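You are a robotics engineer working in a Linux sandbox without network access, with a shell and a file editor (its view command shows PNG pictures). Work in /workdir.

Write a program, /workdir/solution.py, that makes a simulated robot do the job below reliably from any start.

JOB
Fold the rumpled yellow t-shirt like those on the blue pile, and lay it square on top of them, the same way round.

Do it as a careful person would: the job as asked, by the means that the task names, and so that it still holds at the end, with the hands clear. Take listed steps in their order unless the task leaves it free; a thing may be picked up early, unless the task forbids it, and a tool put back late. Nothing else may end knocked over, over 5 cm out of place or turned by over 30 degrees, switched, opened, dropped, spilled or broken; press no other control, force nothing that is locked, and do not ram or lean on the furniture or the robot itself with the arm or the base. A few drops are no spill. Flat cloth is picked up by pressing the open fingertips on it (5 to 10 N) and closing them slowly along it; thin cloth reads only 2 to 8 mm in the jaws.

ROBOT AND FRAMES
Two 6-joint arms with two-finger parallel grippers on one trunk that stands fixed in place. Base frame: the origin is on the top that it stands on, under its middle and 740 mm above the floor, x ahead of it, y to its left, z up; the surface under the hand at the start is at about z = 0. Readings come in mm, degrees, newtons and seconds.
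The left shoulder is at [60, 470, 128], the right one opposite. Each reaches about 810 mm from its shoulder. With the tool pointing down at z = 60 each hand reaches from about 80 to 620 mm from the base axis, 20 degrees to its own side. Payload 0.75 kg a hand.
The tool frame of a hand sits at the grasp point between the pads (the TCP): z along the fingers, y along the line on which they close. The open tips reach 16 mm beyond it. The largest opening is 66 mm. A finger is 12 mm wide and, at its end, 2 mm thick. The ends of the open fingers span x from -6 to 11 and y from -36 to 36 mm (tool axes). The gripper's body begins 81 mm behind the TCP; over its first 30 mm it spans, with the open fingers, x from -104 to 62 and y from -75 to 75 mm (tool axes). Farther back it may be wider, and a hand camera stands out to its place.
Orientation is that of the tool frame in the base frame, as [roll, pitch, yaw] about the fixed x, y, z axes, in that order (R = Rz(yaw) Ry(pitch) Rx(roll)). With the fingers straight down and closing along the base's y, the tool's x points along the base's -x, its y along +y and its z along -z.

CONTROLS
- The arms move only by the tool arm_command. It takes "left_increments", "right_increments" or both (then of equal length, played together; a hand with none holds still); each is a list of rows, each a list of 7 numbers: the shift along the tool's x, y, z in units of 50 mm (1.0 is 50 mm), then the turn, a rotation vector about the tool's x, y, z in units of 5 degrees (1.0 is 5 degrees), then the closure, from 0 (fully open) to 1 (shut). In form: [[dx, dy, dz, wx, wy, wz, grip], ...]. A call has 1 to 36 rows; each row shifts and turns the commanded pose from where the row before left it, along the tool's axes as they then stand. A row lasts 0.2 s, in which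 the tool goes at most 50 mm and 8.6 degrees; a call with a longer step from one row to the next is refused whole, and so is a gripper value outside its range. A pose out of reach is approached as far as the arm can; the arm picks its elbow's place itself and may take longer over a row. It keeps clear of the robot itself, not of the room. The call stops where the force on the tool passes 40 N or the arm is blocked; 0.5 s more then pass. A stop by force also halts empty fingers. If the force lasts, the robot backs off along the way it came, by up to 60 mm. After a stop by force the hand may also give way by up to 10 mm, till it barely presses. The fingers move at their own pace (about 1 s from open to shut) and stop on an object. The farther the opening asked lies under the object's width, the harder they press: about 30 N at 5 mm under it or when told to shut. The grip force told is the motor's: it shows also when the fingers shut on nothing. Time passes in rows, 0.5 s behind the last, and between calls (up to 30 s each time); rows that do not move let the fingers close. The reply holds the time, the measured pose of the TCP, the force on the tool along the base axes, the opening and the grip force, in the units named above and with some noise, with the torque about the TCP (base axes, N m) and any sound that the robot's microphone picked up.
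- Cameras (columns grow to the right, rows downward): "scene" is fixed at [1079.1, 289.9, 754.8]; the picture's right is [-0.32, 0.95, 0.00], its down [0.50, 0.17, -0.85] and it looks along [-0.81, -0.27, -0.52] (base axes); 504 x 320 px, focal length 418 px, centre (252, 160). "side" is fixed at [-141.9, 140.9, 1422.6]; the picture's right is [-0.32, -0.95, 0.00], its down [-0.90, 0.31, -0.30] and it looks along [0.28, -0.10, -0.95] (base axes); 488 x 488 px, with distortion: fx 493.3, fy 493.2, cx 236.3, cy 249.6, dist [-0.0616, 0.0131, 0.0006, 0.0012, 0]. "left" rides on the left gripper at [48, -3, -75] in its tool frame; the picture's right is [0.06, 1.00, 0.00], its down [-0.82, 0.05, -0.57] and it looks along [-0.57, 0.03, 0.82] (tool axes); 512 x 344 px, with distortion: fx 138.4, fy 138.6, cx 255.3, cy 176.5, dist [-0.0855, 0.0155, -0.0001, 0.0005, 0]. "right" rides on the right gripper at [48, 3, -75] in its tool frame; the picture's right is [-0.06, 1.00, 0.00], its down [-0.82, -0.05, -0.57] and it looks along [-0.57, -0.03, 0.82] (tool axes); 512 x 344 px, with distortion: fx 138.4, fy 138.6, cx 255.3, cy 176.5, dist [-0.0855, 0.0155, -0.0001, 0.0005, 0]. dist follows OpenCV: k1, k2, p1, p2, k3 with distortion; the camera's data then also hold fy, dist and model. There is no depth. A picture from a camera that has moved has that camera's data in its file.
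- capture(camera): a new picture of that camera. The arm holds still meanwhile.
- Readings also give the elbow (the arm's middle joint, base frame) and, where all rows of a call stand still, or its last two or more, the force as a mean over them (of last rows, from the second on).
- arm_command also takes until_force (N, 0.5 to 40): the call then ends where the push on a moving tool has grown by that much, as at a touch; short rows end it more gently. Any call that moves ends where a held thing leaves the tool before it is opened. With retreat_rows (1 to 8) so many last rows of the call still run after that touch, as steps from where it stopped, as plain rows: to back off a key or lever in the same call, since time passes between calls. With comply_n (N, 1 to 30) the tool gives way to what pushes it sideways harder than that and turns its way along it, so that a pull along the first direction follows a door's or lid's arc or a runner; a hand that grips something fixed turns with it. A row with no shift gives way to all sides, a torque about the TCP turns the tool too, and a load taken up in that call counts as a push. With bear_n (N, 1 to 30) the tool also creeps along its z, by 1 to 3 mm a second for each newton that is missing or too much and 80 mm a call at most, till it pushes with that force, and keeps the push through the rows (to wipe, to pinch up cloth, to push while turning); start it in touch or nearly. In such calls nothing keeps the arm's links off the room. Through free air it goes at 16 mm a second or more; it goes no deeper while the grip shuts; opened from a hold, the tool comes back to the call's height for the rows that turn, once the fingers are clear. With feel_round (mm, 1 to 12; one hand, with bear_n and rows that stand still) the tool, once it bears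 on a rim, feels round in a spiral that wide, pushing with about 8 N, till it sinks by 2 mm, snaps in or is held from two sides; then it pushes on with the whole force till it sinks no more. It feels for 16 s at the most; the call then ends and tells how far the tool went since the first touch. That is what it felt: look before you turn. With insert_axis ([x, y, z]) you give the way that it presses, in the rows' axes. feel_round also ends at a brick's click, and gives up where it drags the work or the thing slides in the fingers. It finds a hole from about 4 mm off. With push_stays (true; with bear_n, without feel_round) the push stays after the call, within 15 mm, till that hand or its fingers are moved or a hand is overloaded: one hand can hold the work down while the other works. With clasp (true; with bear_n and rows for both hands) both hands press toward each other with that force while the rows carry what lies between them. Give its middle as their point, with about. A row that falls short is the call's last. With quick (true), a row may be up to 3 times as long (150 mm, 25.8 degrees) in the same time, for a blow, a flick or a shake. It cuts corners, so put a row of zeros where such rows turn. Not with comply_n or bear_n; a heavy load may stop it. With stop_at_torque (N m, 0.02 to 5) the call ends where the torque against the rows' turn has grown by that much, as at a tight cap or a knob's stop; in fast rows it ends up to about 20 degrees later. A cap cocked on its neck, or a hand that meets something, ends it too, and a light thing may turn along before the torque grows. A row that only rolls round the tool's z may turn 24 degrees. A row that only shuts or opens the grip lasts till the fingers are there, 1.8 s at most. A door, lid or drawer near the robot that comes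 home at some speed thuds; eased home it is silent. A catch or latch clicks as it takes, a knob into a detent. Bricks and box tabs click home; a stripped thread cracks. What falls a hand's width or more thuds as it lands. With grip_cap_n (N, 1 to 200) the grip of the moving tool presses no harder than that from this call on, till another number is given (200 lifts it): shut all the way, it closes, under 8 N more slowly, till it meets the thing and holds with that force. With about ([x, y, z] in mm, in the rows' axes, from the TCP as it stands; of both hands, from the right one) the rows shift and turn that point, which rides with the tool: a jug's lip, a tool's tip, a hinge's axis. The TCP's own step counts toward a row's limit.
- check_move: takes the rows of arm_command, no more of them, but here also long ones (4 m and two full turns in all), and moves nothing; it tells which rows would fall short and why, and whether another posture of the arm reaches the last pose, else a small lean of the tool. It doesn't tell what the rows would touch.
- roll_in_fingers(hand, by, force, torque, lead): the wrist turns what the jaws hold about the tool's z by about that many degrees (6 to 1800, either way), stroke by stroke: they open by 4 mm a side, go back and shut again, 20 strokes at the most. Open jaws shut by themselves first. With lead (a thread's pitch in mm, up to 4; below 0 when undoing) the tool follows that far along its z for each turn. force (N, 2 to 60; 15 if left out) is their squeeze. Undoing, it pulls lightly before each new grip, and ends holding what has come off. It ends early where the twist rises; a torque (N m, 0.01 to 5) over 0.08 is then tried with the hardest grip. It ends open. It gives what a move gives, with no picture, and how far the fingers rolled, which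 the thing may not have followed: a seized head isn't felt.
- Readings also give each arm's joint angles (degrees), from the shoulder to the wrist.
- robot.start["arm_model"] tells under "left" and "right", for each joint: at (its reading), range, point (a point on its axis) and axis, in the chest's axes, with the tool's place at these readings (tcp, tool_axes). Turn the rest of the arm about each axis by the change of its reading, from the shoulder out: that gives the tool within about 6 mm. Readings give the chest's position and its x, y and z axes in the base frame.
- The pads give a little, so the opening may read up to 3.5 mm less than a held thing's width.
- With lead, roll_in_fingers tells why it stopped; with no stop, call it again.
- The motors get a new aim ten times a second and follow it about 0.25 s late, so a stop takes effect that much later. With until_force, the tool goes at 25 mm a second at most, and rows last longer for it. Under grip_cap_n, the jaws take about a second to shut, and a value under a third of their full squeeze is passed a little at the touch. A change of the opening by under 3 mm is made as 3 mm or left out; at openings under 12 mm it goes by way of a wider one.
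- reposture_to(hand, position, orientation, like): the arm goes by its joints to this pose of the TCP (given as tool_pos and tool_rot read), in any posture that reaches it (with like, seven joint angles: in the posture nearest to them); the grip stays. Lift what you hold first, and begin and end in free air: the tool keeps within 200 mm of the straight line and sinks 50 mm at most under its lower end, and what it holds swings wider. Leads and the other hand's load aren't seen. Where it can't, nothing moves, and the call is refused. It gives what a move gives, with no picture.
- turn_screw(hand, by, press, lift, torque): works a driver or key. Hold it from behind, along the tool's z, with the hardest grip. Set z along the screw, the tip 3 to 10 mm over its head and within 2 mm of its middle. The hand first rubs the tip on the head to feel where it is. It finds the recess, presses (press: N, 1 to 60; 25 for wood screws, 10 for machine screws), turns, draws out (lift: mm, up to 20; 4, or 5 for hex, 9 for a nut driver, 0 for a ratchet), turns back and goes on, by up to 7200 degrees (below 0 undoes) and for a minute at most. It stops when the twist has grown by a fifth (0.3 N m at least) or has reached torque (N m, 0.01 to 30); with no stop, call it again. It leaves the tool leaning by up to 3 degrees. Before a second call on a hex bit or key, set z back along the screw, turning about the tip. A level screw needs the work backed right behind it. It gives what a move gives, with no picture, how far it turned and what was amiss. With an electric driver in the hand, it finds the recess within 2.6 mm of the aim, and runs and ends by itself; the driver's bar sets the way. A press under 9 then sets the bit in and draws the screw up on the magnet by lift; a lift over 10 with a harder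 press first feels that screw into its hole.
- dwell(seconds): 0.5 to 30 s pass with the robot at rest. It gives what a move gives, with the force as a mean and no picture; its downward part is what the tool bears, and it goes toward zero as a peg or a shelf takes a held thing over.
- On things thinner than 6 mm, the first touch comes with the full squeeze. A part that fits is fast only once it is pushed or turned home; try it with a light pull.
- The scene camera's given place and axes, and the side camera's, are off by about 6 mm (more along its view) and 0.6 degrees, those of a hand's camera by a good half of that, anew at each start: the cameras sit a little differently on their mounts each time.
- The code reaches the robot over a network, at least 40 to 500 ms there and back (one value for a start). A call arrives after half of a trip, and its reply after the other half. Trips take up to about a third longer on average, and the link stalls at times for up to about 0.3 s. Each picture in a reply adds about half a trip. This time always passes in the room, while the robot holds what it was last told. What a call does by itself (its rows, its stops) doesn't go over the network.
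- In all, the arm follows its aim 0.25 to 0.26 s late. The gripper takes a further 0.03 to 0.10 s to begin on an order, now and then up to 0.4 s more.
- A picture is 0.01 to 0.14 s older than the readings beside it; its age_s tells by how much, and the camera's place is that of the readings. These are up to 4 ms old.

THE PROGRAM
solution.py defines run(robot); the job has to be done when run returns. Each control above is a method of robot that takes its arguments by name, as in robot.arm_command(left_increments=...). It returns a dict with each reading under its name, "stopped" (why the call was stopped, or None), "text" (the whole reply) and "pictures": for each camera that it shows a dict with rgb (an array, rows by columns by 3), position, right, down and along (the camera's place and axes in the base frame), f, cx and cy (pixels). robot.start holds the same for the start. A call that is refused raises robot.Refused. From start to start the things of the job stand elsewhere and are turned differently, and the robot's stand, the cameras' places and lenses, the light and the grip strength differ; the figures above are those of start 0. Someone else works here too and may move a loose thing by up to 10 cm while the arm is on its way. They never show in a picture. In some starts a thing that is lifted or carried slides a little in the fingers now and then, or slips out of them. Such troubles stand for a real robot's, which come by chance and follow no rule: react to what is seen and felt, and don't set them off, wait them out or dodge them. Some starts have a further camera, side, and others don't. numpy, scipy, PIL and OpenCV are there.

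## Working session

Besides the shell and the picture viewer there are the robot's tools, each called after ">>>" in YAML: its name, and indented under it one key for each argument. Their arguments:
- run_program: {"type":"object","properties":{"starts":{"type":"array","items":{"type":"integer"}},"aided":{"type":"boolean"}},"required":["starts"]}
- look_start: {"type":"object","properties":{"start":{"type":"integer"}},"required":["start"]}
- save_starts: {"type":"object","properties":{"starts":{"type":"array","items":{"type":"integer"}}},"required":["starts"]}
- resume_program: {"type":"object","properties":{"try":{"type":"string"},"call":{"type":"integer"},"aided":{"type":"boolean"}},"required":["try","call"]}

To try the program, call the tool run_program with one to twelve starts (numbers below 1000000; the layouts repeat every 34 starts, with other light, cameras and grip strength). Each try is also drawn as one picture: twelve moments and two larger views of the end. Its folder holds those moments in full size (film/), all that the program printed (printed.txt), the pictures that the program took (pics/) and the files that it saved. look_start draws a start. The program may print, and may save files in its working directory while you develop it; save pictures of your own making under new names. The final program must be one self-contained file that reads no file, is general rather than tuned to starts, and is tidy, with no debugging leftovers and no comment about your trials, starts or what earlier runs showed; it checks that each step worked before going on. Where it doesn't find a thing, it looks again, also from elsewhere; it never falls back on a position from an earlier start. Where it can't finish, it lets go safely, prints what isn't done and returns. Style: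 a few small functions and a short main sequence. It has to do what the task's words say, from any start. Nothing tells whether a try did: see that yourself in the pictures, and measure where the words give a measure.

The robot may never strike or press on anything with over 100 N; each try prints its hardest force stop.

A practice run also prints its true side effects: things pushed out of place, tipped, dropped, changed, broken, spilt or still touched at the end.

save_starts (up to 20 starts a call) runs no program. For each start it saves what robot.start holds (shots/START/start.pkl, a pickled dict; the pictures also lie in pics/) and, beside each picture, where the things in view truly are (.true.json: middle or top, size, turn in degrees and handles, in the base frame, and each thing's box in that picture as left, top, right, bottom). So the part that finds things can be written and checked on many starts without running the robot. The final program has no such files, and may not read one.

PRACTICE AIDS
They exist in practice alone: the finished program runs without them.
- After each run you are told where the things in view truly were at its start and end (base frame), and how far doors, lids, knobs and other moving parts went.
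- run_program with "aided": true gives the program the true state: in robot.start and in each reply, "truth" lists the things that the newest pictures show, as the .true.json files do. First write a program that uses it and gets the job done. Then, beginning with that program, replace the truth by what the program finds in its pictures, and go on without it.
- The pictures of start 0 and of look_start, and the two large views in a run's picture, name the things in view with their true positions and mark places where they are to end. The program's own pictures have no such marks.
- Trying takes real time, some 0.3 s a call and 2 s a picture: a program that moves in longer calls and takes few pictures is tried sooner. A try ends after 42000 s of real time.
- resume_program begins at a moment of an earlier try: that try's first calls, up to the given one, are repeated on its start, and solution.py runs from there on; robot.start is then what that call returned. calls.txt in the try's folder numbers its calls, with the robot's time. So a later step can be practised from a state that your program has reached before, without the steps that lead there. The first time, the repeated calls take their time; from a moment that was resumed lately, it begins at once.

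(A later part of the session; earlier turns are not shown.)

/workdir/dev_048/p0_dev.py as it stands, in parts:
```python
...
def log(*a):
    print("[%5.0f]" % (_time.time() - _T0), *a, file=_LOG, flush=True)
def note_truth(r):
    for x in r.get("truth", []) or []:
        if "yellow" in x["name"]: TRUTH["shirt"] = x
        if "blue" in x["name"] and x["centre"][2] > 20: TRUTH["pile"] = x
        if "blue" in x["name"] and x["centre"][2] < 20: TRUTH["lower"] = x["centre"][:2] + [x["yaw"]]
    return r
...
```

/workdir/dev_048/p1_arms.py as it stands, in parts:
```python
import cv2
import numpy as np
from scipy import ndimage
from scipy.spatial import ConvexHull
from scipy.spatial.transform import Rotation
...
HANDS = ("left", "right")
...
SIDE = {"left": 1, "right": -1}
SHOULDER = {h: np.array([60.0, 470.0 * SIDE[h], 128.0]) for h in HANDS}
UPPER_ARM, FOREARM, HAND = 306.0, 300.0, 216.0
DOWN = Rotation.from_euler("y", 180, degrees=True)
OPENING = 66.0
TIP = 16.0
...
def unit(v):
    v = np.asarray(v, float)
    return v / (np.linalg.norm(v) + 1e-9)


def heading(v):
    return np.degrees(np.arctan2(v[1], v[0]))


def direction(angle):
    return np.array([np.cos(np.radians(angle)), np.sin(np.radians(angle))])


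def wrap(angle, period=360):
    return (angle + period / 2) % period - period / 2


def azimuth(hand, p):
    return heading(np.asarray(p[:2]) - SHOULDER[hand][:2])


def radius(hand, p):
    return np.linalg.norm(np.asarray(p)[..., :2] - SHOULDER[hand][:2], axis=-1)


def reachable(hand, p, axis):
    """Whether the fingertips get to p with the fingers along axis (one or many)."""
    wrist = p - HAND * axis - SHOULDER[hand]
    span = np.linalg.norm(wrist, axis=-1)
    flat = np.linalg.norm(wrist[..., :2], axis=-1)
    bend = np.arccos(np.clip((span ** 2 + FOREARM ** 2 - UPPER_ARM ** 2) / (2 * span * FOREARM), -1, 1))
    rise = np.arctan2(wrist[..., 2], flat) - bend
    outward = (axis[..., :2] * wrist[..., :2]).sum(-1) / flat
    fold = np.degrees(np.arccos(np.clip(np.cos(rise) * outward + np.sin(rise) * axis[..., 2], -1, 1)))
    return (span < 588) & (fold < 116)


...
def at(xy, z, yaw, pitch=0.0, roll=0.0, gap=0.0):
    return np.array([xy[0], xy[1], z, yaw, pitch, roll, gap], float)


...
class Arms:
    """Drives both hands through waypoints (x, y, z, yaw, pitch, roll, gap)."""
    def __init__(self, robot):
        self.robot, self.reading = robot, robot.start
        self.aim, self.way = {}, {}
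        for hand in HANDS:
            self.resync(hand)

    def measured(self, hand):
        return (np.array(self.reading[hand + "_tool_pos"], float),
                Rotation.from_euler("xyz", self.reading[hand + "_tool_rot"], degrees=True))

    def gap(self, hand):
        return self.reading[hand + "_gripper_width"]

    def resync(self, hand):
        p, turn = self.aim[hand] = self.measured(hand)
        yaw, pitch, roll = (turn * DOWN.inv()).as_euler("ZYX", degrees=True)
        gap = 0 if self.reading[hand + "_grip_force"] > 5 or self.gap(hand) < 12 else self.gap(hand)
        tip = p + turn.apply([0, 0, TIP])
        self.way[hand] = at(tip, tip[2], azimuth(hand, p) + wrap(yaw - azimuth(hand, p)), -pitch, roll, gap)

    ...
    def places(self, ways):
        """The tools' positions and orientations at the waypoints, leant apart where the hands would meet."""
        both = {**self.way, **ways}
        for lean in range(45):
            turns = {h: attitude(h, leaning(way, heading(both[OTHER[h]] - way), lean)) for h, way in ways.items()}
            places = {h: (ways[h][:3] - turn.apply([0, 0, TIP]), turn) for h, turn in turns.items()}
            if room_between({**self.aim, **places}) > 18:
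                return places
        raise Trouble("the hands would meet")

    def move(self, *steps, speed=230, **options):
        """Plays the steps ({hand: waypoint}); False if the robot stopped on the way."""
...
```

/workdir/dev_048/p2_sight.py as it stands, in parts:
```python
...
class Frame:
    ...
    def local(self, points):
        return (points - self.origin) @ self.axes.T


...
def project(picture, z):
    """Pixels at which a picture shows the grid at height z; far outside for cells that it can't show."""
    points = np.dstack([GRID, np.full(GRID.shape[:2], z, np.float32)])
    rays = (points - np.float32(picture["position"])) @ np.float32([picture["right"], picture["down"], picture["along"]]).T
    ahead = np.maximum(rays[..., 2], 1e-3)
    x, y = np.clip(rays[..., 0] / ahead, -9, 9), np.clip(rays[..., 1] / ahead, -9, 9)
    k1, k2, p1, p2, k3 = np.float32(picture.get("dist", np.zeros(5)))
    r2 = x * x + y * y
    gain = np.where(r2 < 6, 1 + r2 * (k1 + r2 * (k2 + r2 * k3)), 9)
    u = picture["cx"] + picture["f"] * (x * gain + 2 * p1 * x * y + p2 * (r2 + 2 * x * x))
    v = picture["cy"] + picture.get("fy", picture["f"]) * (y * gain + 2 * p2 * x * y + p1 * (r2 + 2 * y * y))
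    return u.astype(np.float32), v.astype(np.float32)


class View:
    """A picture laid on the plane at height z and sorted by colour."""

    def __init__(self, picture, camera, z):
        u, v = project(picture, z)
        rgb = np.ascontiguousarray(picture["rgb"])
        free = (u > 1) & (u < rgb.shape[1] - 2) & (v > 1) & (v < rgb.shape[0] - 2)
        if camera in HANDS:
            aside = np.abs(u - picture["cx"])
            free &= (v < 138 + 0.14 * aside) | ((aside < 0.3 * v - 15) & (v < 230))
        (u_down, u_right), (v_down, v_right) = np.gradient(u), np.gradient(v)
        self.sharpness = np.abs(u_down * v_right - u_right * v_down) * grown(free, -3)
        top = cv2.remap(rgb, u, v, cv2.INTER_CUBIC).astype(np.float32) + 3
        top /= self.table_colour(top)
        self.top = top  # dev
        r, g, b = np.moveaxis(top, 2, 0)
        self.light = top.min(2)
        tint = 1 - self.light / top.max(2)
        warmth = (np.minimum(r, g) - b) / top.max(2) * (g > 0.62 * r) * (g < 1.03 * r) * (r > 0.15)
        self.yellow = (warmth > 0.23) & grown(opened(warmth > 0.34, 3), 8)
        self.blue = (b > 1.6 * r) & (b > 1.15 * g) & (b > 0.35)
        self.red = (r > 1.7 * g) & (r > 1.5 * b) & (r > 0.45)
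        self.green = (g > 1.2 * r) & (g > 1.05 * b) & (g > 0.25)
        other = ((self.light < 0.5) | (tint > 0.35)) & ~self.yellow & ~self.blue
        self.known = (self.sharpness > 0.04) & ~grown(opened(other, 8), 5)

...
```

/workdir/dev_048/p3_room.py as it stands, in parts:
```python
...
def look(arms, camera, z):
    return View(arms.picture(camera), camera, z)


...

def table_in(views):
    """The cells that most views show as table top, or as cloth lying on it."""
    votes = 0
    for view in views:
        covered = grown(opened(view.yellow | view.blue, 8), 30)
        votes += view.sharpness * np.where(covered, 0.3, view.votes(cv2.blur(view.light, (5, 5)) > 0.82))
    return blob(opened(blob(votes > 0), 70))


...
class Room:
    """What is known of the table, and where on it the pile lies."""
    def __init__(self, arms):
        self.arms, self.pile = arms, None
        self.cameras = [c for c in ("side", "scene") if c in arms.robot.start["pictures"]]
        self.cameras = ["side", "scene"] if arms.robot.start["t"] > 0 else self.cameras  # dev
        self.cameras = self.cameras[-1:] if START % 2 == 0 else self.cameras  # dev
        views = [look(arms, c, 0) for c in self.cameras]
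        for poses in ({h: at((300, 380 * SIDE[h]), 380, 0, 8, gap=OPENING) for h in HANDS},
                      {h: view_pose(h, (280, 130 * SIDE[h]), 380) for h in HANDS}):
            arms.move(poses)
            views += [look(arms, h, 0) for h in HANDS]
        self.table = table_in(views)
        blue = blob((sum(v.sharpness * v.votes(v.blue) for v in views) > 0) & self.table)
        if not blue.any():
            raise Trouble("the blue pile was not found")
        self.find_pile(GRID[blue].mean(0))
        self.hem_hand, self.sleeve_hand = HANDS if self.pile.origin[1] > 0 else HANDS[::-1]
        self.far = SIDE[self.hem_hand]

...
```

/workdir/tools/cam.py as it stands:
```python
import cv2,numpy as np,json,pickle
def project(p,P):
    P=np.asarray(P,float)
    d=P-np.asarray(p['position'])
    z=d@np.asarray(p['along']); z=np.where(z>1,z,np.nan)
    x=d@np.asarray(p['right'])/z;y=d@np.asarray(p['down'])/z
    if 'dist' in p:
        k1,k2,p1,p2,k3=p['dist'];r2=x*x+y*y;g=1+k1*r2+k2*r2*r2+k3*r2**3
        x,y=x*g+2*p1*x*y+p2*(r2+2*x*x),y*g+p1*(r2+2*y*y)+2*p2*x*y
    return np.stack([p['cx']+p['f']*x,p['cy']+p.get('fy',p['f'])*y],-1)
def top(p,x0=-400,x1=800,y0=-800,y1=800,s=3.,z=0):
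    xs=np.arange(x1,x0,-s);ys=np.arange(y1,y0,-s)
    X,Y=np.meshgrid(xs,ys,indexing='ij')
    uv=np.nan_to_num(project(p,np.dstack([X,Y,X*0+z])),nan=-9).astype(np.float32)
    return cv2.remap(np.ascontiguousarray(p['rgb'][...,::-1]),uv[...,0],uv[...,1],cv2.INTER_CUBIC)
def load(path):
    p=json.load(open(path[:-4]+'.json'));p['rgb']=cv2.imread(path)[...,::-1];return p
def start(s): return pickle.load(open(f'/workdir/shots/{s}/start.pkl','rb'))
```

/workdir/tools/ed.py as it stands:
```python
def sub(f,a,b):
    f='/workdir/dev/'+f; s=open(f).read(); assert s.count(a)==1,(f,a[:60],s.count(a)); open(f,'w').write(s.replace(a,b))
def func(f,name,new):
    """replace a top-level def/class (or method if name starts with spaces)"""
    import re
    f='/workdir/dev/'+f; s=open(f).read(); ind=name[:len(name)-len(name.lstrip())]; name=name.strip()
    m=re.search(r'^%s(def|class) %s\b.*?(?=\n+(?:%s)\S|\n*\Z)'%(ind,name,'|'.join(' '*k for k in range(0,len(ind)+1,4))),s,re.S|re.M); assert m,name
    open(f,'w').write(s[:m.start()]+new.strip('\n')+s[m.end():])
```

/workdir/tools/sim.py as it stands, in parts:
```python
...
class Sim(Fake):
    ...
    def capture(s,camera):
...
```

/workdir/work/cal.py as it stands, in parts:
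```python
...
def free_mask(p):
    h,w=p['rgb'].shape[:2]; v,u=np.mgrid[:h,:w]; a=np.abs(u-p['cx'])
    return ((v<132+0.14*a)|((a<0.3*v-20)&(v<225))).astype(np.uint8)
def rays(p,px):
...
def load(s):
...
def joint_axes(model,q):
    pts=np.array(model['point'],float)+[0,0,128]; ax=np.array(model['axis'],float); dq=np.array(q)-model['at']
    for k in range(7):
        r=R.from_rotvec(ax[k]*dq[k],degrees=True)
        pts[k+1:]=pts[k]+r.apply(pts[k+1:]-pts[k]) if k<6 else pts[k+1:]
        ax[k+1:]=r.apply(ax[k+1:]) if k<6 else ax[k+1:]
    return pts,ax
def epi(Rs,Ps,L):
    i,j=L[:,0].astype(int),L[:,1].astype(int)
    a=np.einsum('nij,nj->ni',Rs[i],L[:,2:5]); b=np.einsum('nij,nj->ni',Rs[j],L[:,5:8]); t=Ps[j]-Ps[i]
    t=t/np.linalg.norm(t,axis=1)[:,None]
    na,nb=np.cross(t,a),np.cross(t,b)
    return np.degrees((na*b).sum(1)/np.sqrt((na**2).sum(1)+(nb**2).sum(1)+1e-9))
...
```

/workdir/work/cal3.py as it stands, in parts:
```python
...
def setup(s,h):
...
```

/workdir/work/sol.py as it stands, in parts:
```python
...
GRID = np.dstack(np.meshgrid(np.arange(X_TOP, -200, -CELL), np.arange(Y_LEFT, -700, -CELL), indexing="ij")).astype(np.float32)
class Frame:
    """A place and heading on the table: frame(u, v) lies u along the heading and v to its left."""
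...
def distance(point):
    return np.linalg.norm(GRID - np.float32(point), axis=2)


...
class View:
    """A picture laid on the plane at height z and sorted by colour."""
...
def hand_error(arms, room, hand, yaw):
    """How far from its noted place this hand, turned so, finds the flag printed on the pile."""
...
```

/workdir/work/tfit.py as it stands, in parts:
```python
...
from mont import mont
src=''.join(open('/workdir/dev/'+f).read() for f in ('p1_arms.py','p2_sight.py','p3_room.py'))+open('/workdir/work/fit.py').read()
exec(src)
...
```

```bash
cd /workdir; cat > work/cal4.py <<'E'
import sys; sys.path.insert(0,'work')
from cal3 import *
S=[15,18,19,25,20,22,23,29,27,28,46,89]
def flag_rays():
    if os.path.exists('work/flags.pkl'): return pickle.load(open('work/flags.pkl','rb'))
    X=pickle.load(open('work/calX.pkl','rb')); F={}
    for s in S:
        for h in ('left','right'):
            t,out,L,poses=setup(s,h); pile=[x for x in t if 'blue' in x['name'] and x['centre'][2]>20][0]
            flag=sol.Frame(pile['centre'][:2],pile['yaw']+90)(sol.FLAG); E=[]
            for k,(o,Rm,P) in enumerate(zip(out,*poses(X[s,h]))):
                v=sol.View(dict(o[1][h],position=P,right=Rm[:,0],down=Rm[:,1],along=Rm[:,2]),h,41.); d=sol.distance(flag)
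                if v.sharpness[d<60].min()>0.15:
                    g=sol.GRID[v.red&(d<95)]
                    if len(g)>60: E.append((k,Rm.T@(np.r_[g.mean(0),41]-P)))
            F[s,h]=flag,E,pile
    pickle.dump(F,open('work/flags.pkl','wb')); return F
F=flag_rays()
def ferr(s,h,RP):
    flag,E,_=F[s,h]; o=[]
    for k,r in E:
        d=RP[0][k]@r; o.append((RP[1][k]+d*(42-RP[1][k][2])/d[2])[:2]-flag)
    return np.array(o).reshape(-1,2)
def tcp_jac(m,o,h):
    p,a=joint_axes(m[h],o[h+'_joint angles']); return np.radians(np.delete(np.cross(a,np.array(o[h+'_tool_pos'])-p),2,0))
def solve2(L,poses,Jt,sig,sp,noise=0.25):
    x=np.zeros(12)
    for sc in (2,.6,.2):
        def f(x):
            e=epi(*poses(x),L); return np.r_[sc*np.sign(e)*np.sqrt(np.log1p((e/sc)**2)),np.r_[x/sig,x[:6]@Jt/sp]*max(noise,sc)]
        x=least_squares(f,x).x
    return x,np.abs(epi(*poses(x),L))
if __name__=='__main__':
  X={}
  for s in S:
    m=load(s)[0]
    for h in ('left','right'):
        t,out,L,poses=setup(s,h); Jt=tcp_jac(m,out[4][0],h)
        x,e=solve2(L,poses,Jt,np.array([2,2,2,3,3,3,.3,.3,.3,2.5,2.5,2.5]),float(sys.argv[1])); X[s,h]=x
        b=ferr(s,h,poses(x))
        print(s,h[0],x[:6],x[6:],'tcp',x[:6]@Jt,'%.3f %.2f'%(np.median(e),(e<.2).mean()),*(('cal',b.mean(0),b.std(0),len(b)) if len(b) else ()),flush=True)
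  pickle.dump(X,open('work/calX2.pkl','wb'))
E
time python work/cal4.py 2
```

```text
15 l [-0.4 -0.1  0.1  0.9 -0.8  3.2] [ 0.1  0.2  0.   3.4  2.7 -0.2] tcp [ 1.7 -1.5  0.1] 0.109 0.64
15 r [ 0.9  0.2  0.1 -1.8  0.   1.7] [ 0.   0.2  0.1  3.1 -0.4 -0.2] tcp [-0.  -0.2 -1.7] 0.119 0.65 cal [-14.7  10.2] [2.3 1.2] 5
18 l [ 1.5  0.7 -0.7 -2.9  1.6 -0.2] [-0.5  0.1  0.1  2.   2.5 -1.4] tcp [-1.6  1.5 -0.8] 0.121 0.59
18 r [-2.2  0.5 -0.9  4.4  0.1  2.1] [0.2 0.5 0.3 5.6 0.8 0. ] tcp [2.4 2.6 0.9] 0.142 0.59 cal [-4.9  3.4] [0.8 0.9] 3
19 l [ 0.8  0.1 -0.4 -1.6 -1.   1.3] [-0.1 -0.1 -0.2  3.9  4.6 -2.5] tcp [ 4.3 -3.1  1.8] 0.184 0.53
19 r [-0.3 -0.  -0.3  0.7 -0.1  0.8] [-0.1 -0.1 -0.  -1.9  0.5  4.2] tcp [1.  0.8 1.7] 0.090 0.75 cal [-6.2  1.8] [1.1 0.8] 6
25 l [ 1.9  0.7 -1.  -3.7  1.8  3. ] [-0.4  0.2  0.2 -6.9 -5.8  0.3] tcp [-0.8  1.   1.1] 0.427 0.40
25 r [-0.4 -0.5  0.7  0.9 -1.7  1.4] [ 0.2  0.4  0.3  1.6  2.3 -4. ] tcp [ 2.   1.7 -0.7] 0.131 0.63 cal [-9.5  5.4] [2.  1.5] 6
20 l [-0.9  0.1  0.   1.8 -0.2 -1.2] [-0.  -0.   0.1 -3.2 -2.  -2.5] tcp [ 0.3 -0.5 -0.6] 0.095 0.73 cal [-6.8 -4.8] [1.4 1.3] 2
20 r [-1.  -0.  -0.2  1.9 -0.9  0.6] [-0.1  0.1  0.   2.5  0.2  0.4] tcp [2.8 2.4 0.9] 0.049 0.86
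22 l [ 0.1  0.3 -0.  -0.1  0.7 -1.1] [-0.1 -0.2 -0.1 -0.6  0.4 -3. ] tcp [-1.6  1.1 -1.7] 0.107 0.66 cal [-9.4 -6.7] [1.  2.7] 4
22 r [-0.4 -0.2  0.5  0.8 -0.8 -0.9] [-0.6  0.1  0.1 -1.1  3.8 -2.3] tcp [ 0.5  0.5 -1.2] 0.077 0.77 cal [ -4.4 -18.2] [0. 0.] 1
23 l [-0.7  0.1 -0.   1.4  0.3  0.5] [-0.3 -0.3 -0.2 -1.6 -3.9  3.7] tcp [-0.8  0.5 -0.3] 0.147 0.61 cal [-7.2 -3.4] [1.3 1.1] 3
23 r [-1.  -0.1  0.1  2.1 -0.5 -0.5] [ 0.2  0.4  0.3 -0.4  0.1  2.4] tcp [1.  1.  0.1] 0.076 0.79
29 l [-0.6 -0.1  0.4  1.1 -1.1  4.1] [-0.1  0.3  0.2  0.4  0.9  3.6] tcp [ 1.7 -1.2 -1.5] 0.105 0.68 cal [-5.6 -6.9] [1.4 2.9] 3
29 r [-1.1  0.2 -0.5  2.2  0.5 -2.8] [-0.1  0.2  0.1  3.5 -3.3 -4.3] tcp [0.1 0.3 0.9] 0.056 0.79
27 l [-0.3 -0.1  0.3  0.7 -0.6 -1.9] [ 0.  -0.2 -0.1 -0.2 -0.1  1.8] tcp [ 0.8 -0.7 -0.7] 0.104 0.66 cal [6.4 0.4] [1.4 0.1] 4
27 r [ 2.4  0.2 -0.3 -4.8 -0.1  1.3] [ 0.   0.1  0.1  0.9 -1.6  5.4] tcp [1.7 0.5 0.5] 0.089 0.71
28 l [ 0.5  0.1 -0.2 -0.9  0.1  5.4] [ 0.1  0.2  0.1  0.6  0.6 -6.3] tcp [ 0.7 -0.2  0.7] 0.123 0.60 cal [5.5 1.1] [1.5 0.1] 4
28 r [-1.1 -0.7  0.3  2.2 -3.   2.8] [-0.3  0.2  0.3 -3.5  0.2 -4.4] tcp [6.5 5.3 3. ] 0.110 0.67 cal [18.2 -9.1] [0.4 1.1] 3
46 l [ 1.2  0.2  0.1 -2.3  0.   1.4] [-0.1  0.1  0.1 -3.   4.1 -3.6] tcp [-0.2  0.3 -2.1] 0.075 0.69 cal [0.3 0.8] [1.2 0.9] 9
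46 r [-0.5  0.1  0.   1.   0.8 -2.5] [-0.   0.4  0.3 -1.3 -4.3  3.3] tcp [-2.2 -1.6 -0.7] 0.115 0.64
89 l [ 0.2 -0.1 -0.3 -0.4  0.4  3. ] [-0.3 -0.2 -0.1 -2.2  2.7 -0.2] tcp [-0.4  0.5  2.4] 0.058 0.77 cal [ 5.2 -0.4] [1.6 0.2] 4
89 r [ 0.4 -0.  -0.3 -0.9 -1.4 -0.3] [ 0.1 -0.  -0.1  3.9  1.4 -0.7] tcp [4.8 3.4 1.7] 0.060 0.81 cal [ 10.7 -12.3] [1.1 1.7] 2
real	0m27.660s
user	0m31.744s
sys	0m0.192s
```

```bash
cd /workdir; python - <<'E'
import pickle, numpy as np, cv2
m,t,out=pickle.load(open('runs/049_start25/cal.pkl','rb'))
ims=[out[k][1]['left']['rgb'] for k in (0,1,2,5,7,9,10,11,12)]
g=np.vstack([np.hstack(ims[i:i+3]) for i in (0,3,6)])
cv2.imwrite('view/a.png',g[...,::-1])
E
```

```text
(no output)
```

View /workdir/view/a.png

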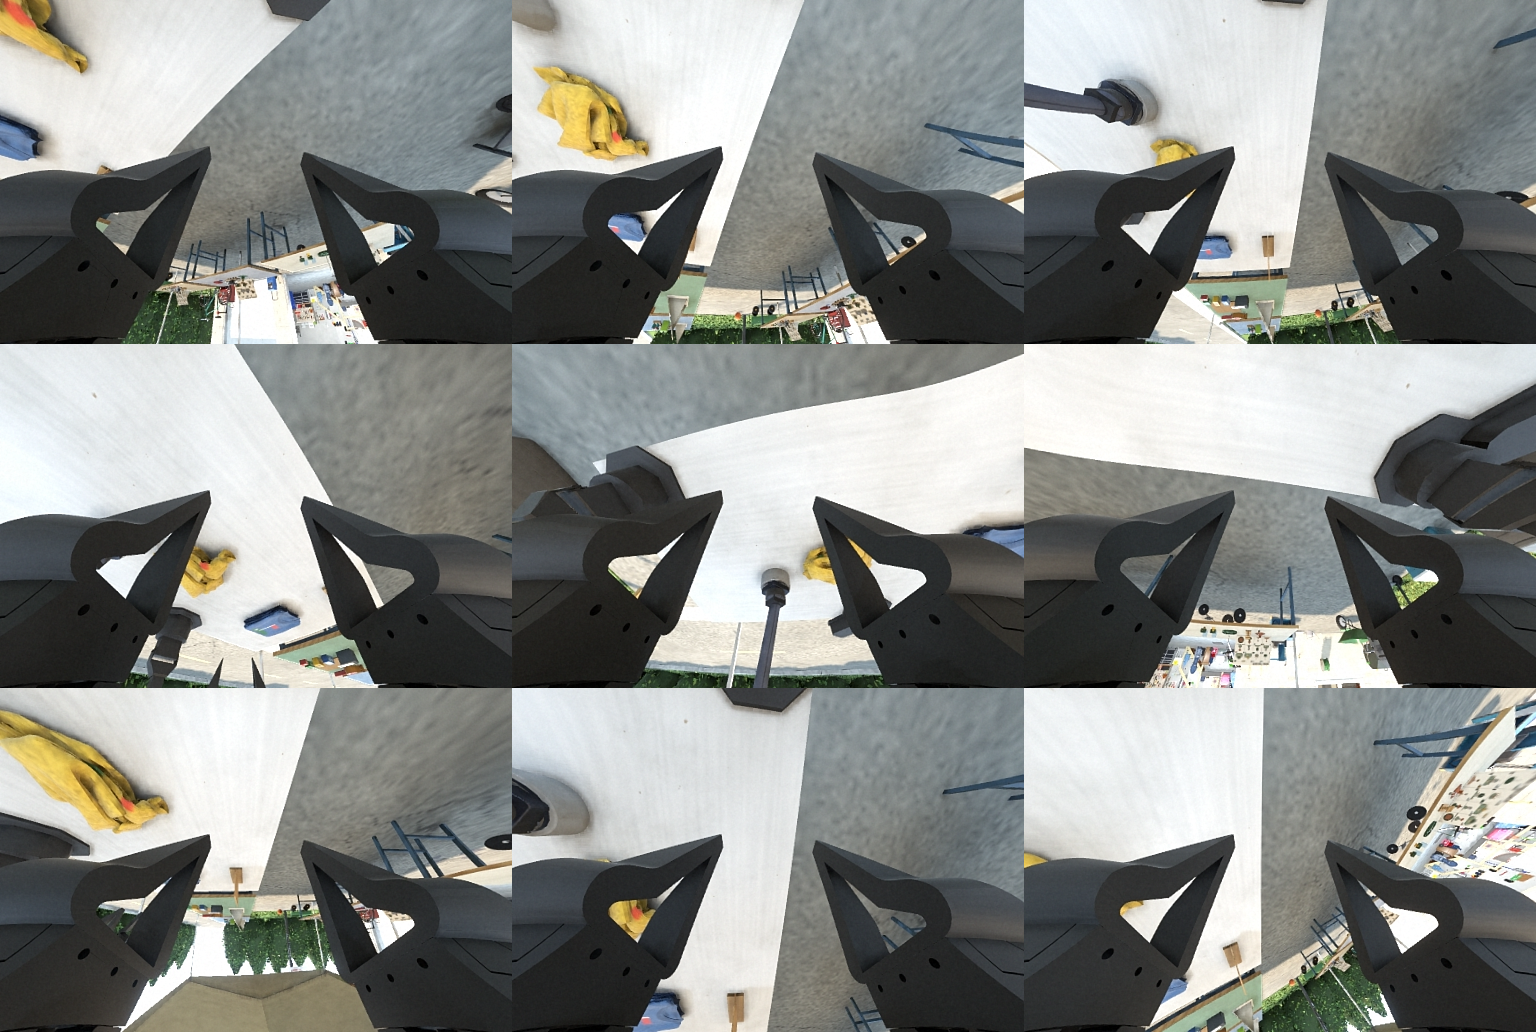

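```bash
cd /workdir; sed -i 's/((a<0.3\*v-20)&(v<225))/(a<0.3*v-20)/' work/cal.py; rm work/cal_*.pkl; time python work/cal4.py 2 | cut -c1-150
```

```text
15 l [-0.4 -0.1  0.2  0.9 -0.8  3.1] [ 0.1  0.2  0.1  3.   3.3 -0.2] tcp [ 1.4 -1.7 -0.3] 0.081 0.73
15 r [ 0.9  0.4 -0.1 -1.8  0.2  1.8] [-0.1  0.1  0.   3.5 -0.9 -0.4] tcp [ 0.2  0.  -1.8] 0.086 0.74 cal [-14.8   9.4] [2.1 1.3] 5
18 l [ 1.5  0.5 -0.4 -3.   1.4 -0.1] [-0.5  0.1  0.1 -0.4  1.9  0.2] tcp [-2.1  1.7 -1.1] 0.087 0.69
18 r [-2.   0.2 -0.7  4.3 -0.   2.1] [0.3 0.4 0.4 6.  1.  0.4] tcp [1.6 2.6 2.4] 0.093 0.70 cal [-3.4  2.6] [0.6 0.9] 3
19 l [ 0.7  0.1 -0.4 -1.4 -1.2  1.3] [-0.2  0.1 -0.   3.7  4.2 -2.7] tcp [ 4.8 -3.5  1.3] 0.128 0.62
19 r [-0.2 -0.2 -0.1  0.6 -0.3  0.8] [ 0.1 -0.1 -0.  -2.1  1.4  4.8] tcp [0.7 1.  1.4] 0.060 0.83 cal [-6.   2.8] [1.2 1. ] 6
25 l [ 1.9  0.4 -0.2 -3.6  0.9  2.6] [-0.1 -0.1  0.  -1.4 -1.3 -0.7] tcp [-1.2  1.  -1.1] 0.089 0.67
25 r [-0.4 -0.5  0.8  0.8 -1.8  1.3] [ 0.2  0.4  0.3  2.   2.  -4.3] tcp [ 2.   1.6 -1.2] 0.108 0.67 cal [-9.   5.1] [1.8 1.5] 6
20 l [-0.9  0.2  0.1  1.9 -0.3 -1.2] [ 0.1  0.1  0.1 -3.7 -1.4 -2.3] tcp [ 0.7 -0.7 -1.8] 0.081 0.74 cal [-7.5 -5.3] [1.7 1.5] 2
20 r [-0.9 -0.  -0.3  1.9 -0.8  0.6] [-0.2  0.  -0.   3.7 -2.4  1.3] tcp [2.9 2.5 1.8] 0.055 0.84
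22 l [ 0.1  0.4 -0.1 -0.1  0.7 -1.1] [-0.1 -0.2 -0.1 -0.3  0.1 -2.7] tcp [-1.3  1.  -1.8] 0.090 0.70 cal [-9.7 -6.7] [1.  2.8] 4
22 r [-0.4 -0.3  0.6  0.8 -0.9 -0.9] [-0.6  0.1  0.  -0.5  3.2 -2. ] tcp [ 0.2  0.3 -1. ] 0.072 0.76 cal [ -5.7 -20.5] [0. 0.] 1
23 l [-0.7  0.   0.2  1.3  0.1  0.5] [-0.2 -0.2 -0.1 -1.7 -3.3  3.8] tcp [-0.9  0.5 -1. ] 0.121 0.63 cal [-7.  -3.6] [1.2 1.4] 3
23 r [-1.1 -0.2 -0.   2.1 -0.3 -0.5] [0.3 0.3 0.2 0.5 0.9 3.9] tcp [0.5 0.5 1.3] 0.080 0.74
29 l [-0.5  0.1  0.2  1.1 -1.   4.2] [-0.2  0.2  0.1  1.   0.4  2.8] tcp [ 1.9 -1.8 -2. ] 0.074 0.75 cal [-5.6 -6.5] [1.4 2.7] 3
29 r [-1.1  0.2 -0.4  2.2  0.5 -2.8] [-0.1  0.2  0.   4.2 -3.6 -3.9] tcp [0.  0.1 1.1] 0.050 0.83
27 l [-0.3  0.1  0.   0.6 -0.5 -1.9] [-0.1 -0.2 -0.1 -0.3 -0.7  1.6] tcp [ 1.3 -0.9 -0.8] 0.094 0.72 cal [6.7 0.4] [1.4 0.1] 4
27 r [ 2.3  0.1 -0.3 -4.8  0.   1.3] [ 0.1  0.   0.   1.1 -1.7  5.5] tcp [1.4 0.1 1.2] 0.055 0.82
28 l [ 0.4 -0.2 -0.  -1.  -0.   5.4] [ 0.1  0.2  0.1  0.6  0.5 -6.3] tcp [0.2 0.4 1.4] 0.100 0.66 cal [5.5 1.6] [1.4 0.1] 4
28 r [-1.1 -0.3 -0.   2.2 -2.9  2.8] [-0.3  0.2  0.3 -3.2  0.1 -4.1] tcp [7.5 6.2 1.8] 0.077 0.75 cal [ 19.4 -12. ] [0.6 1.2] 3
46 l [ 1.2  0.5 -0.3 -2.3  0.4  1.5] [-0.4  0.1  0.1 -2.9  2.4 -4.4] tcp [ 0.5 -0.1 -2.2] 0.071 0.71 cal [0.2 1. ] [1.2 0.9] 9
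46 r [-0.5  0.2 -0.   1.   0.8 -2.4] [-0.   0.4  0.2 -1.4 -4.4  3.2] tcp [-1.9 -1.7 -0.8] 0.071 0.74
89 l [ 0.2 -0.2 -0.4 -0.4  0.5  3.1] [-0.3 -0.2 -0.1 -2.3  2.3 -0.2] tcp [-0.4  0.3  3.1] 0.051 0.80 cal [ 5.1 -0.7] [1.6 0.2] 4
89 r [ 0.4  0.  -0.4 -0.9 -1.3 -0.3] [ 0.1 -0.  -0.1  4.   1.3 -0.5] tcp [5.1 3.4 1.8] 0.047 0.86 cal [ 11.4 -12.9] [1.1 1.5] 2
real	1m17.098s
user	1m18.749s
sys	0m6.739s
```

```bash
cd /workdir; cat > /tmp/e.py <<'E'
import sys; sys.path.insert(0,'tools')
from ed import *
sub('p1_arms.py','''def reachable(hand, p, axis):
    """Whether the fingertips get to p with the fingers along axis (one or many)."""
    wrist = p - HAND * axis - SHOULDER[hand]
    span = np.linalg.norm(wrist, axis=-1)
    flat = np.linalg.norm(wrist[..., :2], axis=-1)
    bend = np.arccos(np.clip((span ** 2 + FOREARM ** 2 - UPPER_ARM ** 2) / (2 * span * FOREARM), -1, 1))
    rise = np.arctan2(wrist[..., 2], flat) - bend
    outward = (axis[..., :2] * wrist[..., :2]).sum(-1) / flat
    fold = np.degrees(np.arccos(np.clip(np.cos(rise) * outward + np.sin(rise) * axis[..., 2], -1, 1)))
    return (span < 588) & (fold < 116)
''','''def forearm(wrist):
    """The forearm's direction when the wrist is there, counted from the shoulder (one or many)."""
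    span, flat = (np.linalg.norm(wrist[..., :n], axis=-1, keepdims=True) for n in (3, 2))
    bend = np.arccos(np.clip((span ** 2 + FOREARM ** 2 - UPPER_ARM ** 2) / (2 * span * FOREARM), -1, 1))
    rise = np.arctan2(wrist[..., 2:], flat) - bend
    return np.concatenate([np.cos(rise) * wrist[..., :2] / flat, np.sin(rise)], -1)


def reachable(hand, p, axis):
    """Whether the fingertips get to p with the fingers along axis (one or many)."""
    wrist = p - HAND * axis - SHOULDER[hand]
    return (np.linalg.norm(wrist, axis=-1) < 588) & ((forearm(wrist) * axis).sum(-1) > np.cos(np.radians(116)))


def joint_effects(hand, p, turn):
    """How the tool at a pose shifts (mm) and turns (degrees) for one degree of each joint."""
    axis = turn.apply([0, 0, 1])
    wrist = p - (HAND - TIP) * axis - SHOULDER[hand]
    hinge, arm = np.append(direction(heading(wrist) + 90), 0), forearm(wrist)
    axes = np.array([(0, 0, 1), hinge, hinge, arm, unit(np.cross(arm, axis)), axis])
    points = SHOULDER[hand] + [0 * wrist, 0 * wrist, wrist - FOREARM * arm, wrist, wrist, wrist]
    return np.c_[np.radians(np.cross(axes, p - points)), axes]
''')
sub('p1_arms.py','''        self.aim, self.way = {}, {}
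''','''        self.aim, self.way = {}, {}
        self.joint_errors, self.camera_errors = ({h: np.zeros(6) for h in HANDS} for _ in range(2))
''')
sub('p1_arms.py','''    def gap(self, hand):''','''    def truly(self, hand, p, turn):
        """Where the tool is when its motors read this pose."""
        error = self.joint_errors[hand] @ joint_effects(hand, p, turn)
        return p + error[:3], Rotation.from_rotvec(error[3:], degrees=True) * turn

    def as_read(self, hand, p, turn):
        """What the motors read when the tool is at this pose."""
        read = p, turn
        for _ in range(2):
            error = self.joint_errors[hand] @ joint_effects(hand, *read)
            read = p - error[:3], Rotation.from_rotvec(-error[3:], degrees=True) * turn
        return read

    def gap(self, hand):''')
sub('p1_arms.py','''        p, turn = self.aim[hand] = self.measured(hand)
''','''        self.aim[hand] = self.measured(hand)
        p, turn = self.truly(hand, *self.aim[hand])
''')
sub('p1_arms.py','''            places = {h: (ways[h][:3] - turn.apply([0, 0, TIP]), turn) for h, turn in turns.items()}''','''            places = {h: self.as_read(h, ways[h][:3] - turn.apply([0, 0, TIP]), turn) for h, turn in turns.items()}''')
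E
python /tmp/e.py; sed -n '/def picture/,$p' dev/p1_arms.py; python - <<'E'
import pickle
s=pickle.load(open('/workdir/shots/0/start.pkl','rb')); print(s.keys())
E
grep -n "capture" tools/sim.py | head; sed -n 1,80p tools/sim.py
```

```text
    def picture(self, camera):
        reply = self.robot.capture(camera=camera)
        note_truth(reply)  # dev
        return reply["pictures"][camera]
dict_keys(['stopped', 'text', 't', 'left_tool_pos', 'left_tool_rot', 'left_wrist_force', 'left_torque', 'left_gripper_width', 'left_grip_force', 'left_joint angles', 'left_elbow', 'right_tool_pos', 'right_tool_rot', 'right_wrist_force', 'right_torque', 'right_gripper_width', 'right_grip_force', 'right_joint angles', 'right_elbow', 'chest position', 'chest axes', 'pictures', 'arm_model'])
37:    def capture(s,camera):
"""Scripted stand-in with a flat renderer: catches crashes and unreachable waypoints."""
import sys,os,pickle,json,inspect,numpy as np,cv2
from scipy.spatial.transform import Rotation as R
sys.path.insert(0,'/workdir/tools')
from fake import Fake
n=int(sys.argv[1]);wrong=len(sys.argv)>2 and sys.argv[2]=='wrong';d=f'/tmp/fake_start{n}';os.system(f'rm -rf {d}');os.makedirs(d);os.chdir(d)
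G={};exec(compile(open('/workdir/solution.py').read(),'/workdir/solution.py','exec'),G);globals().update({k:G[k] for k in('Frame','SHIRT','CORNERS','PILE','direction','GRID','painted','to_cell','HANDS')})
def up(name):
    for f in inspect.stack(0):
        if f.function==name: return f.frame.f_locals
class Sim(Fake):
    def __init__(s,n):
        super().__init__(n);T=json.load(open(f'/workdir/shots/{n%34}/pics/000_scene.true.json'))['things']+s.start['truth']+json.load(open(f'/workdir/shots/{n%34}/pics/000_left.true.json'))['things']+json.load(open(f'/workdir/shots/{n%34}/pics/000_right.true.json'))['things']
        t=[x for x in T if 'blue' in x['name'] and x['centre'][2]>20][0];s.pile=Frame(t['centre'][:2],t['yaw']+90)
        y=[x for x in T if 'yellow' in x['name']][0];s.poly=Frame(y['centre'][:2],20)([(110,0),(60,70),(0,100),(-90,60),(-100,-50),(0,-95)]);s.red=None;s.on=False;s.lays=0
        X,Y=GRID[...,0],GRID[...,1];c=s.pile.origin
        s.table=(X<c[0]+381) if c[0]<300 else (X-Y<640) if c[1]>0 else (X+Y<652)
        s.start.pop('truth');s.start['t']=0;s.r=dict(s.start);s.worst=0
    def arm_command(s,**k):
        r=super().arm_command(**k)
        for h in HANDS:
            if r[h+'_gripper_width']<=3: r[h+'_gripper_width']=7.
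        L=up('take_lowest')
        if L and 'lane' in L and not up('pinch'): s.poly=L['lane']([(60,0),(200,70),(L['length']-80,10),(200,-70)])
        if up('release'):
            if (L:=up('open_up')) and 'line' in L:
                g=np.sign(L['corner'][1]);s.poly=L['line'](np.array([(0,0),(190,-150),(220,-110),(300,-150),(200,-330),(0,-450)])*[1,g]+L['corner']);s.lays=0
            elif (L:=up('lay_side')) and 'line' in L:
                f=L['place'];s.lays+=1;s.red=f(220,0) if s.lays==1 else None
                s.poly=f(SHIRT);s.flat=f
            elif (L:=up('turn_over')) and 'line' in L: s.red=None;s.poly=s.flat(G['FOLDED_ONCE']*[1,L['room'].far])
            elif (L:=up('fold_hem')): s.poly=s.flat([(200,90),(423,90),(423,-90),(200,-90)])
            elif (L:=up('fold_side')): s.poly=s.flat([(0,82),(420,92),(420,-92),(0,-82)])
            elif up('lay_on_pile'): s.on=True
        if (L:=up('push_pile')) and 'back' in L: s.pile=Frame(L['path'][-1].origin,L['pile'].angle+L['path'][-1].angle-L['path'][0].angle)
        return r
    def capture(s,camera):
        p=dict(s.start['pictures'][camera])
        if camera in HANDS:
            Q0=R.from_euler('xyz',s.start[camera+'_tool_rot'],degrees=True);Q=R.from_euler('xyz',s.r[camera+'_tool_rot'],degrees=True)*Q0.inv()
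            p['position']=Q.apply(np.array(p['position'])-s.start[camera+'_tool_pos'])+s.r[camera+'_tool_pos']
            for k in('right','down','along'): p[k]=Q.apply(np.array(p[k],float))
        p['dist']=[0]*5;H,W=p['rgb'].shape[:2];u,v=np.meshgrid(np.arange(W),np.arange(H))
        ray=((u-p['cx'])/p['f'])[...,None]*np.array(p['right'])+((v-p['cy'])/p.get('fy',p['f']))[...,None]*np.array(p['down'])+np.array(p['along'])
        img=np.full((H,W,3),120,np.uint8)
        def put(mask,z,col):
            t=(z-p['position'][2])/np.minimum(ray[...,2],-1e-3);c=to_cell(np.array(p['position'][:2])+t[...,None]*ray[...,:2]).astype(np.float32)
            img[cv2.remap(mask.astype(np.uint8),c[...,0],c[...,1],cv2.INTER_NEAREST)>0]=col
        put(s.table,0,(205,205,205))
        if not s.on: put(painted(s.poly),3,(190,152,58))
        if s.red is not None: put(painted(s.red+CORNERS*18),3,(220,70,60))
        put(painted(s.pile(PILE)),41,(60,100,165));put(painted(s.pile(CORNERS*15+[-78,0])),41,(50,130,70))
        if s.on: put(painted(s.pile(PILE*1.03)),60,(190,152,58))
        put(painted(s.pile(CORNERS*16+[-3,-20])),60 if s.on else 41,(220,70,60))
        p['rgb']=img;s.r['t']+=0.3;return {'pictures':{camera:p}}
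S=Sim(n);G['run'](S);print(n,'t=%.0f'%S.r['t'])
os.system(r"grep -v ' t=\|saved\|sight\|closed' log.txt | cut -c8-150 | head -40")
```

```bash
cd /workdir; cat > /tmp/e.py <<'E'
import sys; sys.path.insert(0,'tools')
from ed import *
sub('p1_arms.py','''import cv2
import numpy as np
from scipy import ndimage
''','''from itertools import combinations

import cv2
import numpy as np
from scipy import ndimage
from scipy.optimize import least_squares
''')
func('p1_arms.py','joint_effects','''
def joint_effects(hand, p, turn, point):
    """How a point on the tool shifts (mm) and turns (degrees) for one degree of each joint."""
    axis = turn.apply([0, 0, 1])
    wrist = p - (HAND - TIP) * axis - SHOULDER[hand]
    hinge, arm = np.append(direction(heading(wrist) + 90), 0), forearm(wrist)
    axes = np.array([(0, 0, 1), hinge, hinge, arm, unit(np.cross(arm, axis)), axis])
    pivots = SHOULDER[hand] + [0 * wrist, 0 * wrist, wrist - FOREARM * arm, wrist, wrist, wrist]
    return np.c_[np.radians(np.cross(axes, point - pivots)), axes]


def displaced(p, turn, error):
    return p + error[..., :3], Rotation.from_rotvec(error[..., 3:], degrees=True) * turn
''')
sub('p1_arms.py','''        self.aim, self.way = {}, {}
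        self.joint_errors, self.camera_errors = ({h: np.zeros(6) for h in HANDS} for _ in range(2))
''','''        self.aim, self.way = {}, {}
        self.errors = {h: np.zeros(12) for h in HANDS}
''')
func('p1_arms.py','    truly','''
    def offset(self, hand, p, turn):
        """How far the tool is shifted and turned from a pose that its motors read."""
        return self.errors[hand][:6] @ joint_effects(hand, p, turn, p)
''')
func('p1_arms.py','    as_read','''
    def as_read(self, hand, *pose):
        """What the motors read when the tool truly is at a pose."""
        return displaced(*pose, -self.offset(hand, *displaced(*pose, -self.offset(hand, *pose))))
''')
sub('p1_arms.py','self.truly(hand, *self.aim[hand])','displaced(*self.aim[hand], self.offset(hand, *self.aim[hand]))')
func('p1_arms.py','    picture','''
    def picture(self, camera):
        """A picture with its camera's true pose, and for a hand how that depends on its joints and its mount."""
        reply = self.robot.capture(camera=camera)
        note_truth(reply)  # dev
        picture = dict(reply["pictures"][camera])
        place, axes = np.array(picture["position"], float), np.array([picture[k] for k in ("right", "down", "along")], float)
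        picture["pose"] = place, Rotation.from_matrix(axes.T)
        if camera in HANDS:
            picture["effects"] = np.vstack([joint_effects(camera, *self.measured(camera), place), np.kron(np.eye(2), axes)])
            picture["pose"] = displaced(*picture["pose"], self.errors[camera] @ picture["effects"])
        return picture
''')
sub('p2_sight.py','''(points - np.float32(picture["position"])) @ np.float32([picture["right"], picture["down"], picture["along"]]).T''','''(points - np.float32(picture["pose"][0])) @ np.float32(picture["pose"][1].as_matrix())''')
sub('p2_sight.py','''            aside = np.abs(u - picture["cx"])
            free &= (v < 138 + 0.14 * aside) | ((aside < 0.3 * v - 15) & (v < 230))
''','''            free &= past_fingers(u - picture["cx"], v) & (v < 230)
''')
sub('p2_sight.py','''class View:''','''def past_fingers(aside, row, margin=0):
    """Whether a hand's camera sees past its open fingers at these pixels."""
    return (row < 138 + 0.14 * np.abs(aside) - margin) | (np.abs(aside) < 0.3 * row - 15 - margin)


def landmarks(picture):
    """Rays to the distinct spots in a hand's picture, and their looks."""
    grey = cv2.resize(picture["rgb"].mean(2).astype(np.uint8), None, fx=2, fy=2, interpolation=cv2.INTER_CUBIC)
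    rows, columns = np.indices(grey.shape) / 2
    free = past_fingers(columns - picture["cx"], rows, 6).astype(np.uint8)
    spots, looks = cv2.SIFT_create(800, contrastThreshold=0.02).detectAndCompute(grey, free)
    if len(spots) < 2:
        return np.ones((2, 3)), np.zeros((2, 128), np.float32)
    lens = np.array([(picture["f"], 0, picture["cx"]), (0, picture.get("fy", picture["f"]), picture["cy"]), (0, 0, 1)])
    pixels = np.array([[s.pt] for s in spots]) / 2 - 0.25
    flat = cv2.undistortPointsIter(pixels, lens, np.array(picture.get("dist", np.zeros(5)), float), None, None, (3, 100, 1e-9))
    rays = np.c_[flat[:, 0], np.ones(len(flat))]
    return picture["pose"][1].apply(rays / np.linalg.norm(rays, axis=1, keepdims=True)), looks


def calibrate(pictures):
    """The errors of an arm's joints and camera mount that make the rays to each landmark in its pictures meet."""
    marks = [landmarks(p) for p in pictures]
    pairs = [(i, j, marks[i][0][best.queryIdx], marks[j][0][best.trainIdx]) for i, j in combinations(range(len(marks)), 2)
             for best, second in cv2.BFMatcher().knnMatch(marks[i][1], marks[j][1], k=2) if best.distance < 0.7 * second.distance]
    errors = np.zeros(12)
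    if len(pairs) < 80:
        return errors
    first, second, rays, others = map(np.array, zip(*pairs))
    cameras, effects = np.array([p["pose"][0] for p in pictures]), np.array([p["effects"] for p in pictures])

    def misfit(errors, tolerance):
        places, turns = displaced(cameras, Rotation.identity(), errors @ effects)
        a, b, base = turns[first].apply(rays), turns[second].apply(others), places[second] - places[first]
        apart = np.degrees((np.cross(base, a) * b).sum(1) / np.linalg.norm(np.c_[np.cross(base, a), np.cross(base, b)], axis=1))
        FIT[:] = len(apart), np.median(np.abs(apart)).round(3), (np.abs(apart) < 0.2).mean().round(2)  # dev
        return np.r_[np.sign(apart) * np.sqrt(np.log1p((apart / tolerance) ** 2)), errors / LIKELY_ERRORS, errors[:6] @ at_work / 4]

    for tolerance in (2, 0.6, 0.25):
        errors = least_squares(misfit, errors, args=(tolerance,)).x
    log("calibrated", errors.round(1).tolist(), FIT)  # dev
    return errors


class View:''')
sub('p2_sight.py','def calibrate(pictures):','def calibrate(hand, pictures):')
sub('p2_sight.py','''
    def misfit(errors, tolerance):''','''    middle = SHOULDER[hand] + [390, 0, 80]
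    at_work = joint_effects(hand, middle, DOWN, middle)[:, :3]

    def misfit(errors, tolerance):''')
sub('p2_sight.py','''.astype(np.float32)


class Frame''','''.astype(np.float32)
LIKELY_ERRORS = np.repeat([1.2, 3, 2.5, 0.3], 3)


class Frame''')
sub('p3_room.py','''        views = [look(arms, c, 0) for c in self.cameras]
        for poses in ({h: at((300, 380 * SIDE[h]), 380, 0, 8, gap=OPENING) for h in HANDS},
                      {h: view_pose(h, (280, 130 * SIDE[h]), 380) for h in HANDS}):
            arms.move(poses)
            views += [look(arms, h, 0) for h in HANDS]
''','''        views = [look(arms, c, 0) for c in self.cameras] + look_round(arms)
''')
sub('p3_room.py','''def table_in(views):''','''def look_round(arms):
    """Looks round with both hands and learns from that how their readings err; gives the views of the table."""
    pictures, views = {h: [] for h in HANDS}, []
    for pose in LOOK_ROUND:
        arms.move({h: at(pose[:2] * [1, SIDE[h]], pose[2], pose[3] * SIDE[h], pose[4], gap=OPENING) for h in HANDS})
        for h in HANDS:
            pictures[h].append(arms.picture(h))
    for h in HANDS:
        errors = calibrate(h, pictures[h])
        arms.errors[h] += errors
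        views += [View({**p, "pose": displaced(*p["pose"], errors @ p["effects"])}, h, 0) for p in pictures[h][-2:]]
    return views


def table_in(views):''')
sub('p3_room.py','''for h in HANDS}


def view_pose''','''for h in HANDS}
LOOK_ROUND = np.array([(400, 470, 380, 0, 40), (450, 400, 350, -10, 70), (330, 180, 350, -47, 70), (300, 230, 380, -45, 40),
                       (250, 220, 300, -10, 30), (380, 420, 300, -50, 30), (300, 380, 380, 0, 8), (249, 178, 380, -57, 15)])


def view_pose''')
E
python /tmp/e.py; echo "FIT = []" >> dev/p0_dev.py; cat > dev/e50.py <<'E'

def run(robot):
    arms = Arms(robot); room = Room(arms)
    hand = min(HANDS, key=lambda h: radius(h, room.pile.origin))
    t = TRUTH["pile"]; true = Frame(t["centre"][:2], t["yaw"] + 90)
    log("RESULT over", true.local(room.pile.origin).round(), round(wrap(room.pile.angle - true.angle), 1))
    room.pile = true
    for hand in [h for h in HANDS if radius(h, room.pile.origin) < 560]:
        for yaw in (0, 80, -80):
            log("RESULT", hand, yaw, (hand_error(arms, room, hand, azimuth(hand, room.pile.origin) + yaw) @ true.axes.T).round())
E
python - <<'E'
import sys; sys.path.insert(0,'/workdir/work'); import sol
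print(sol.view_pose('left',(280,130),380))
E
python tools/build.py dev/e50.py
```

```text
[249.13208583 177.70495826 380.         -57.09475708  15.
   0.          66.        ]
1258 lines
```

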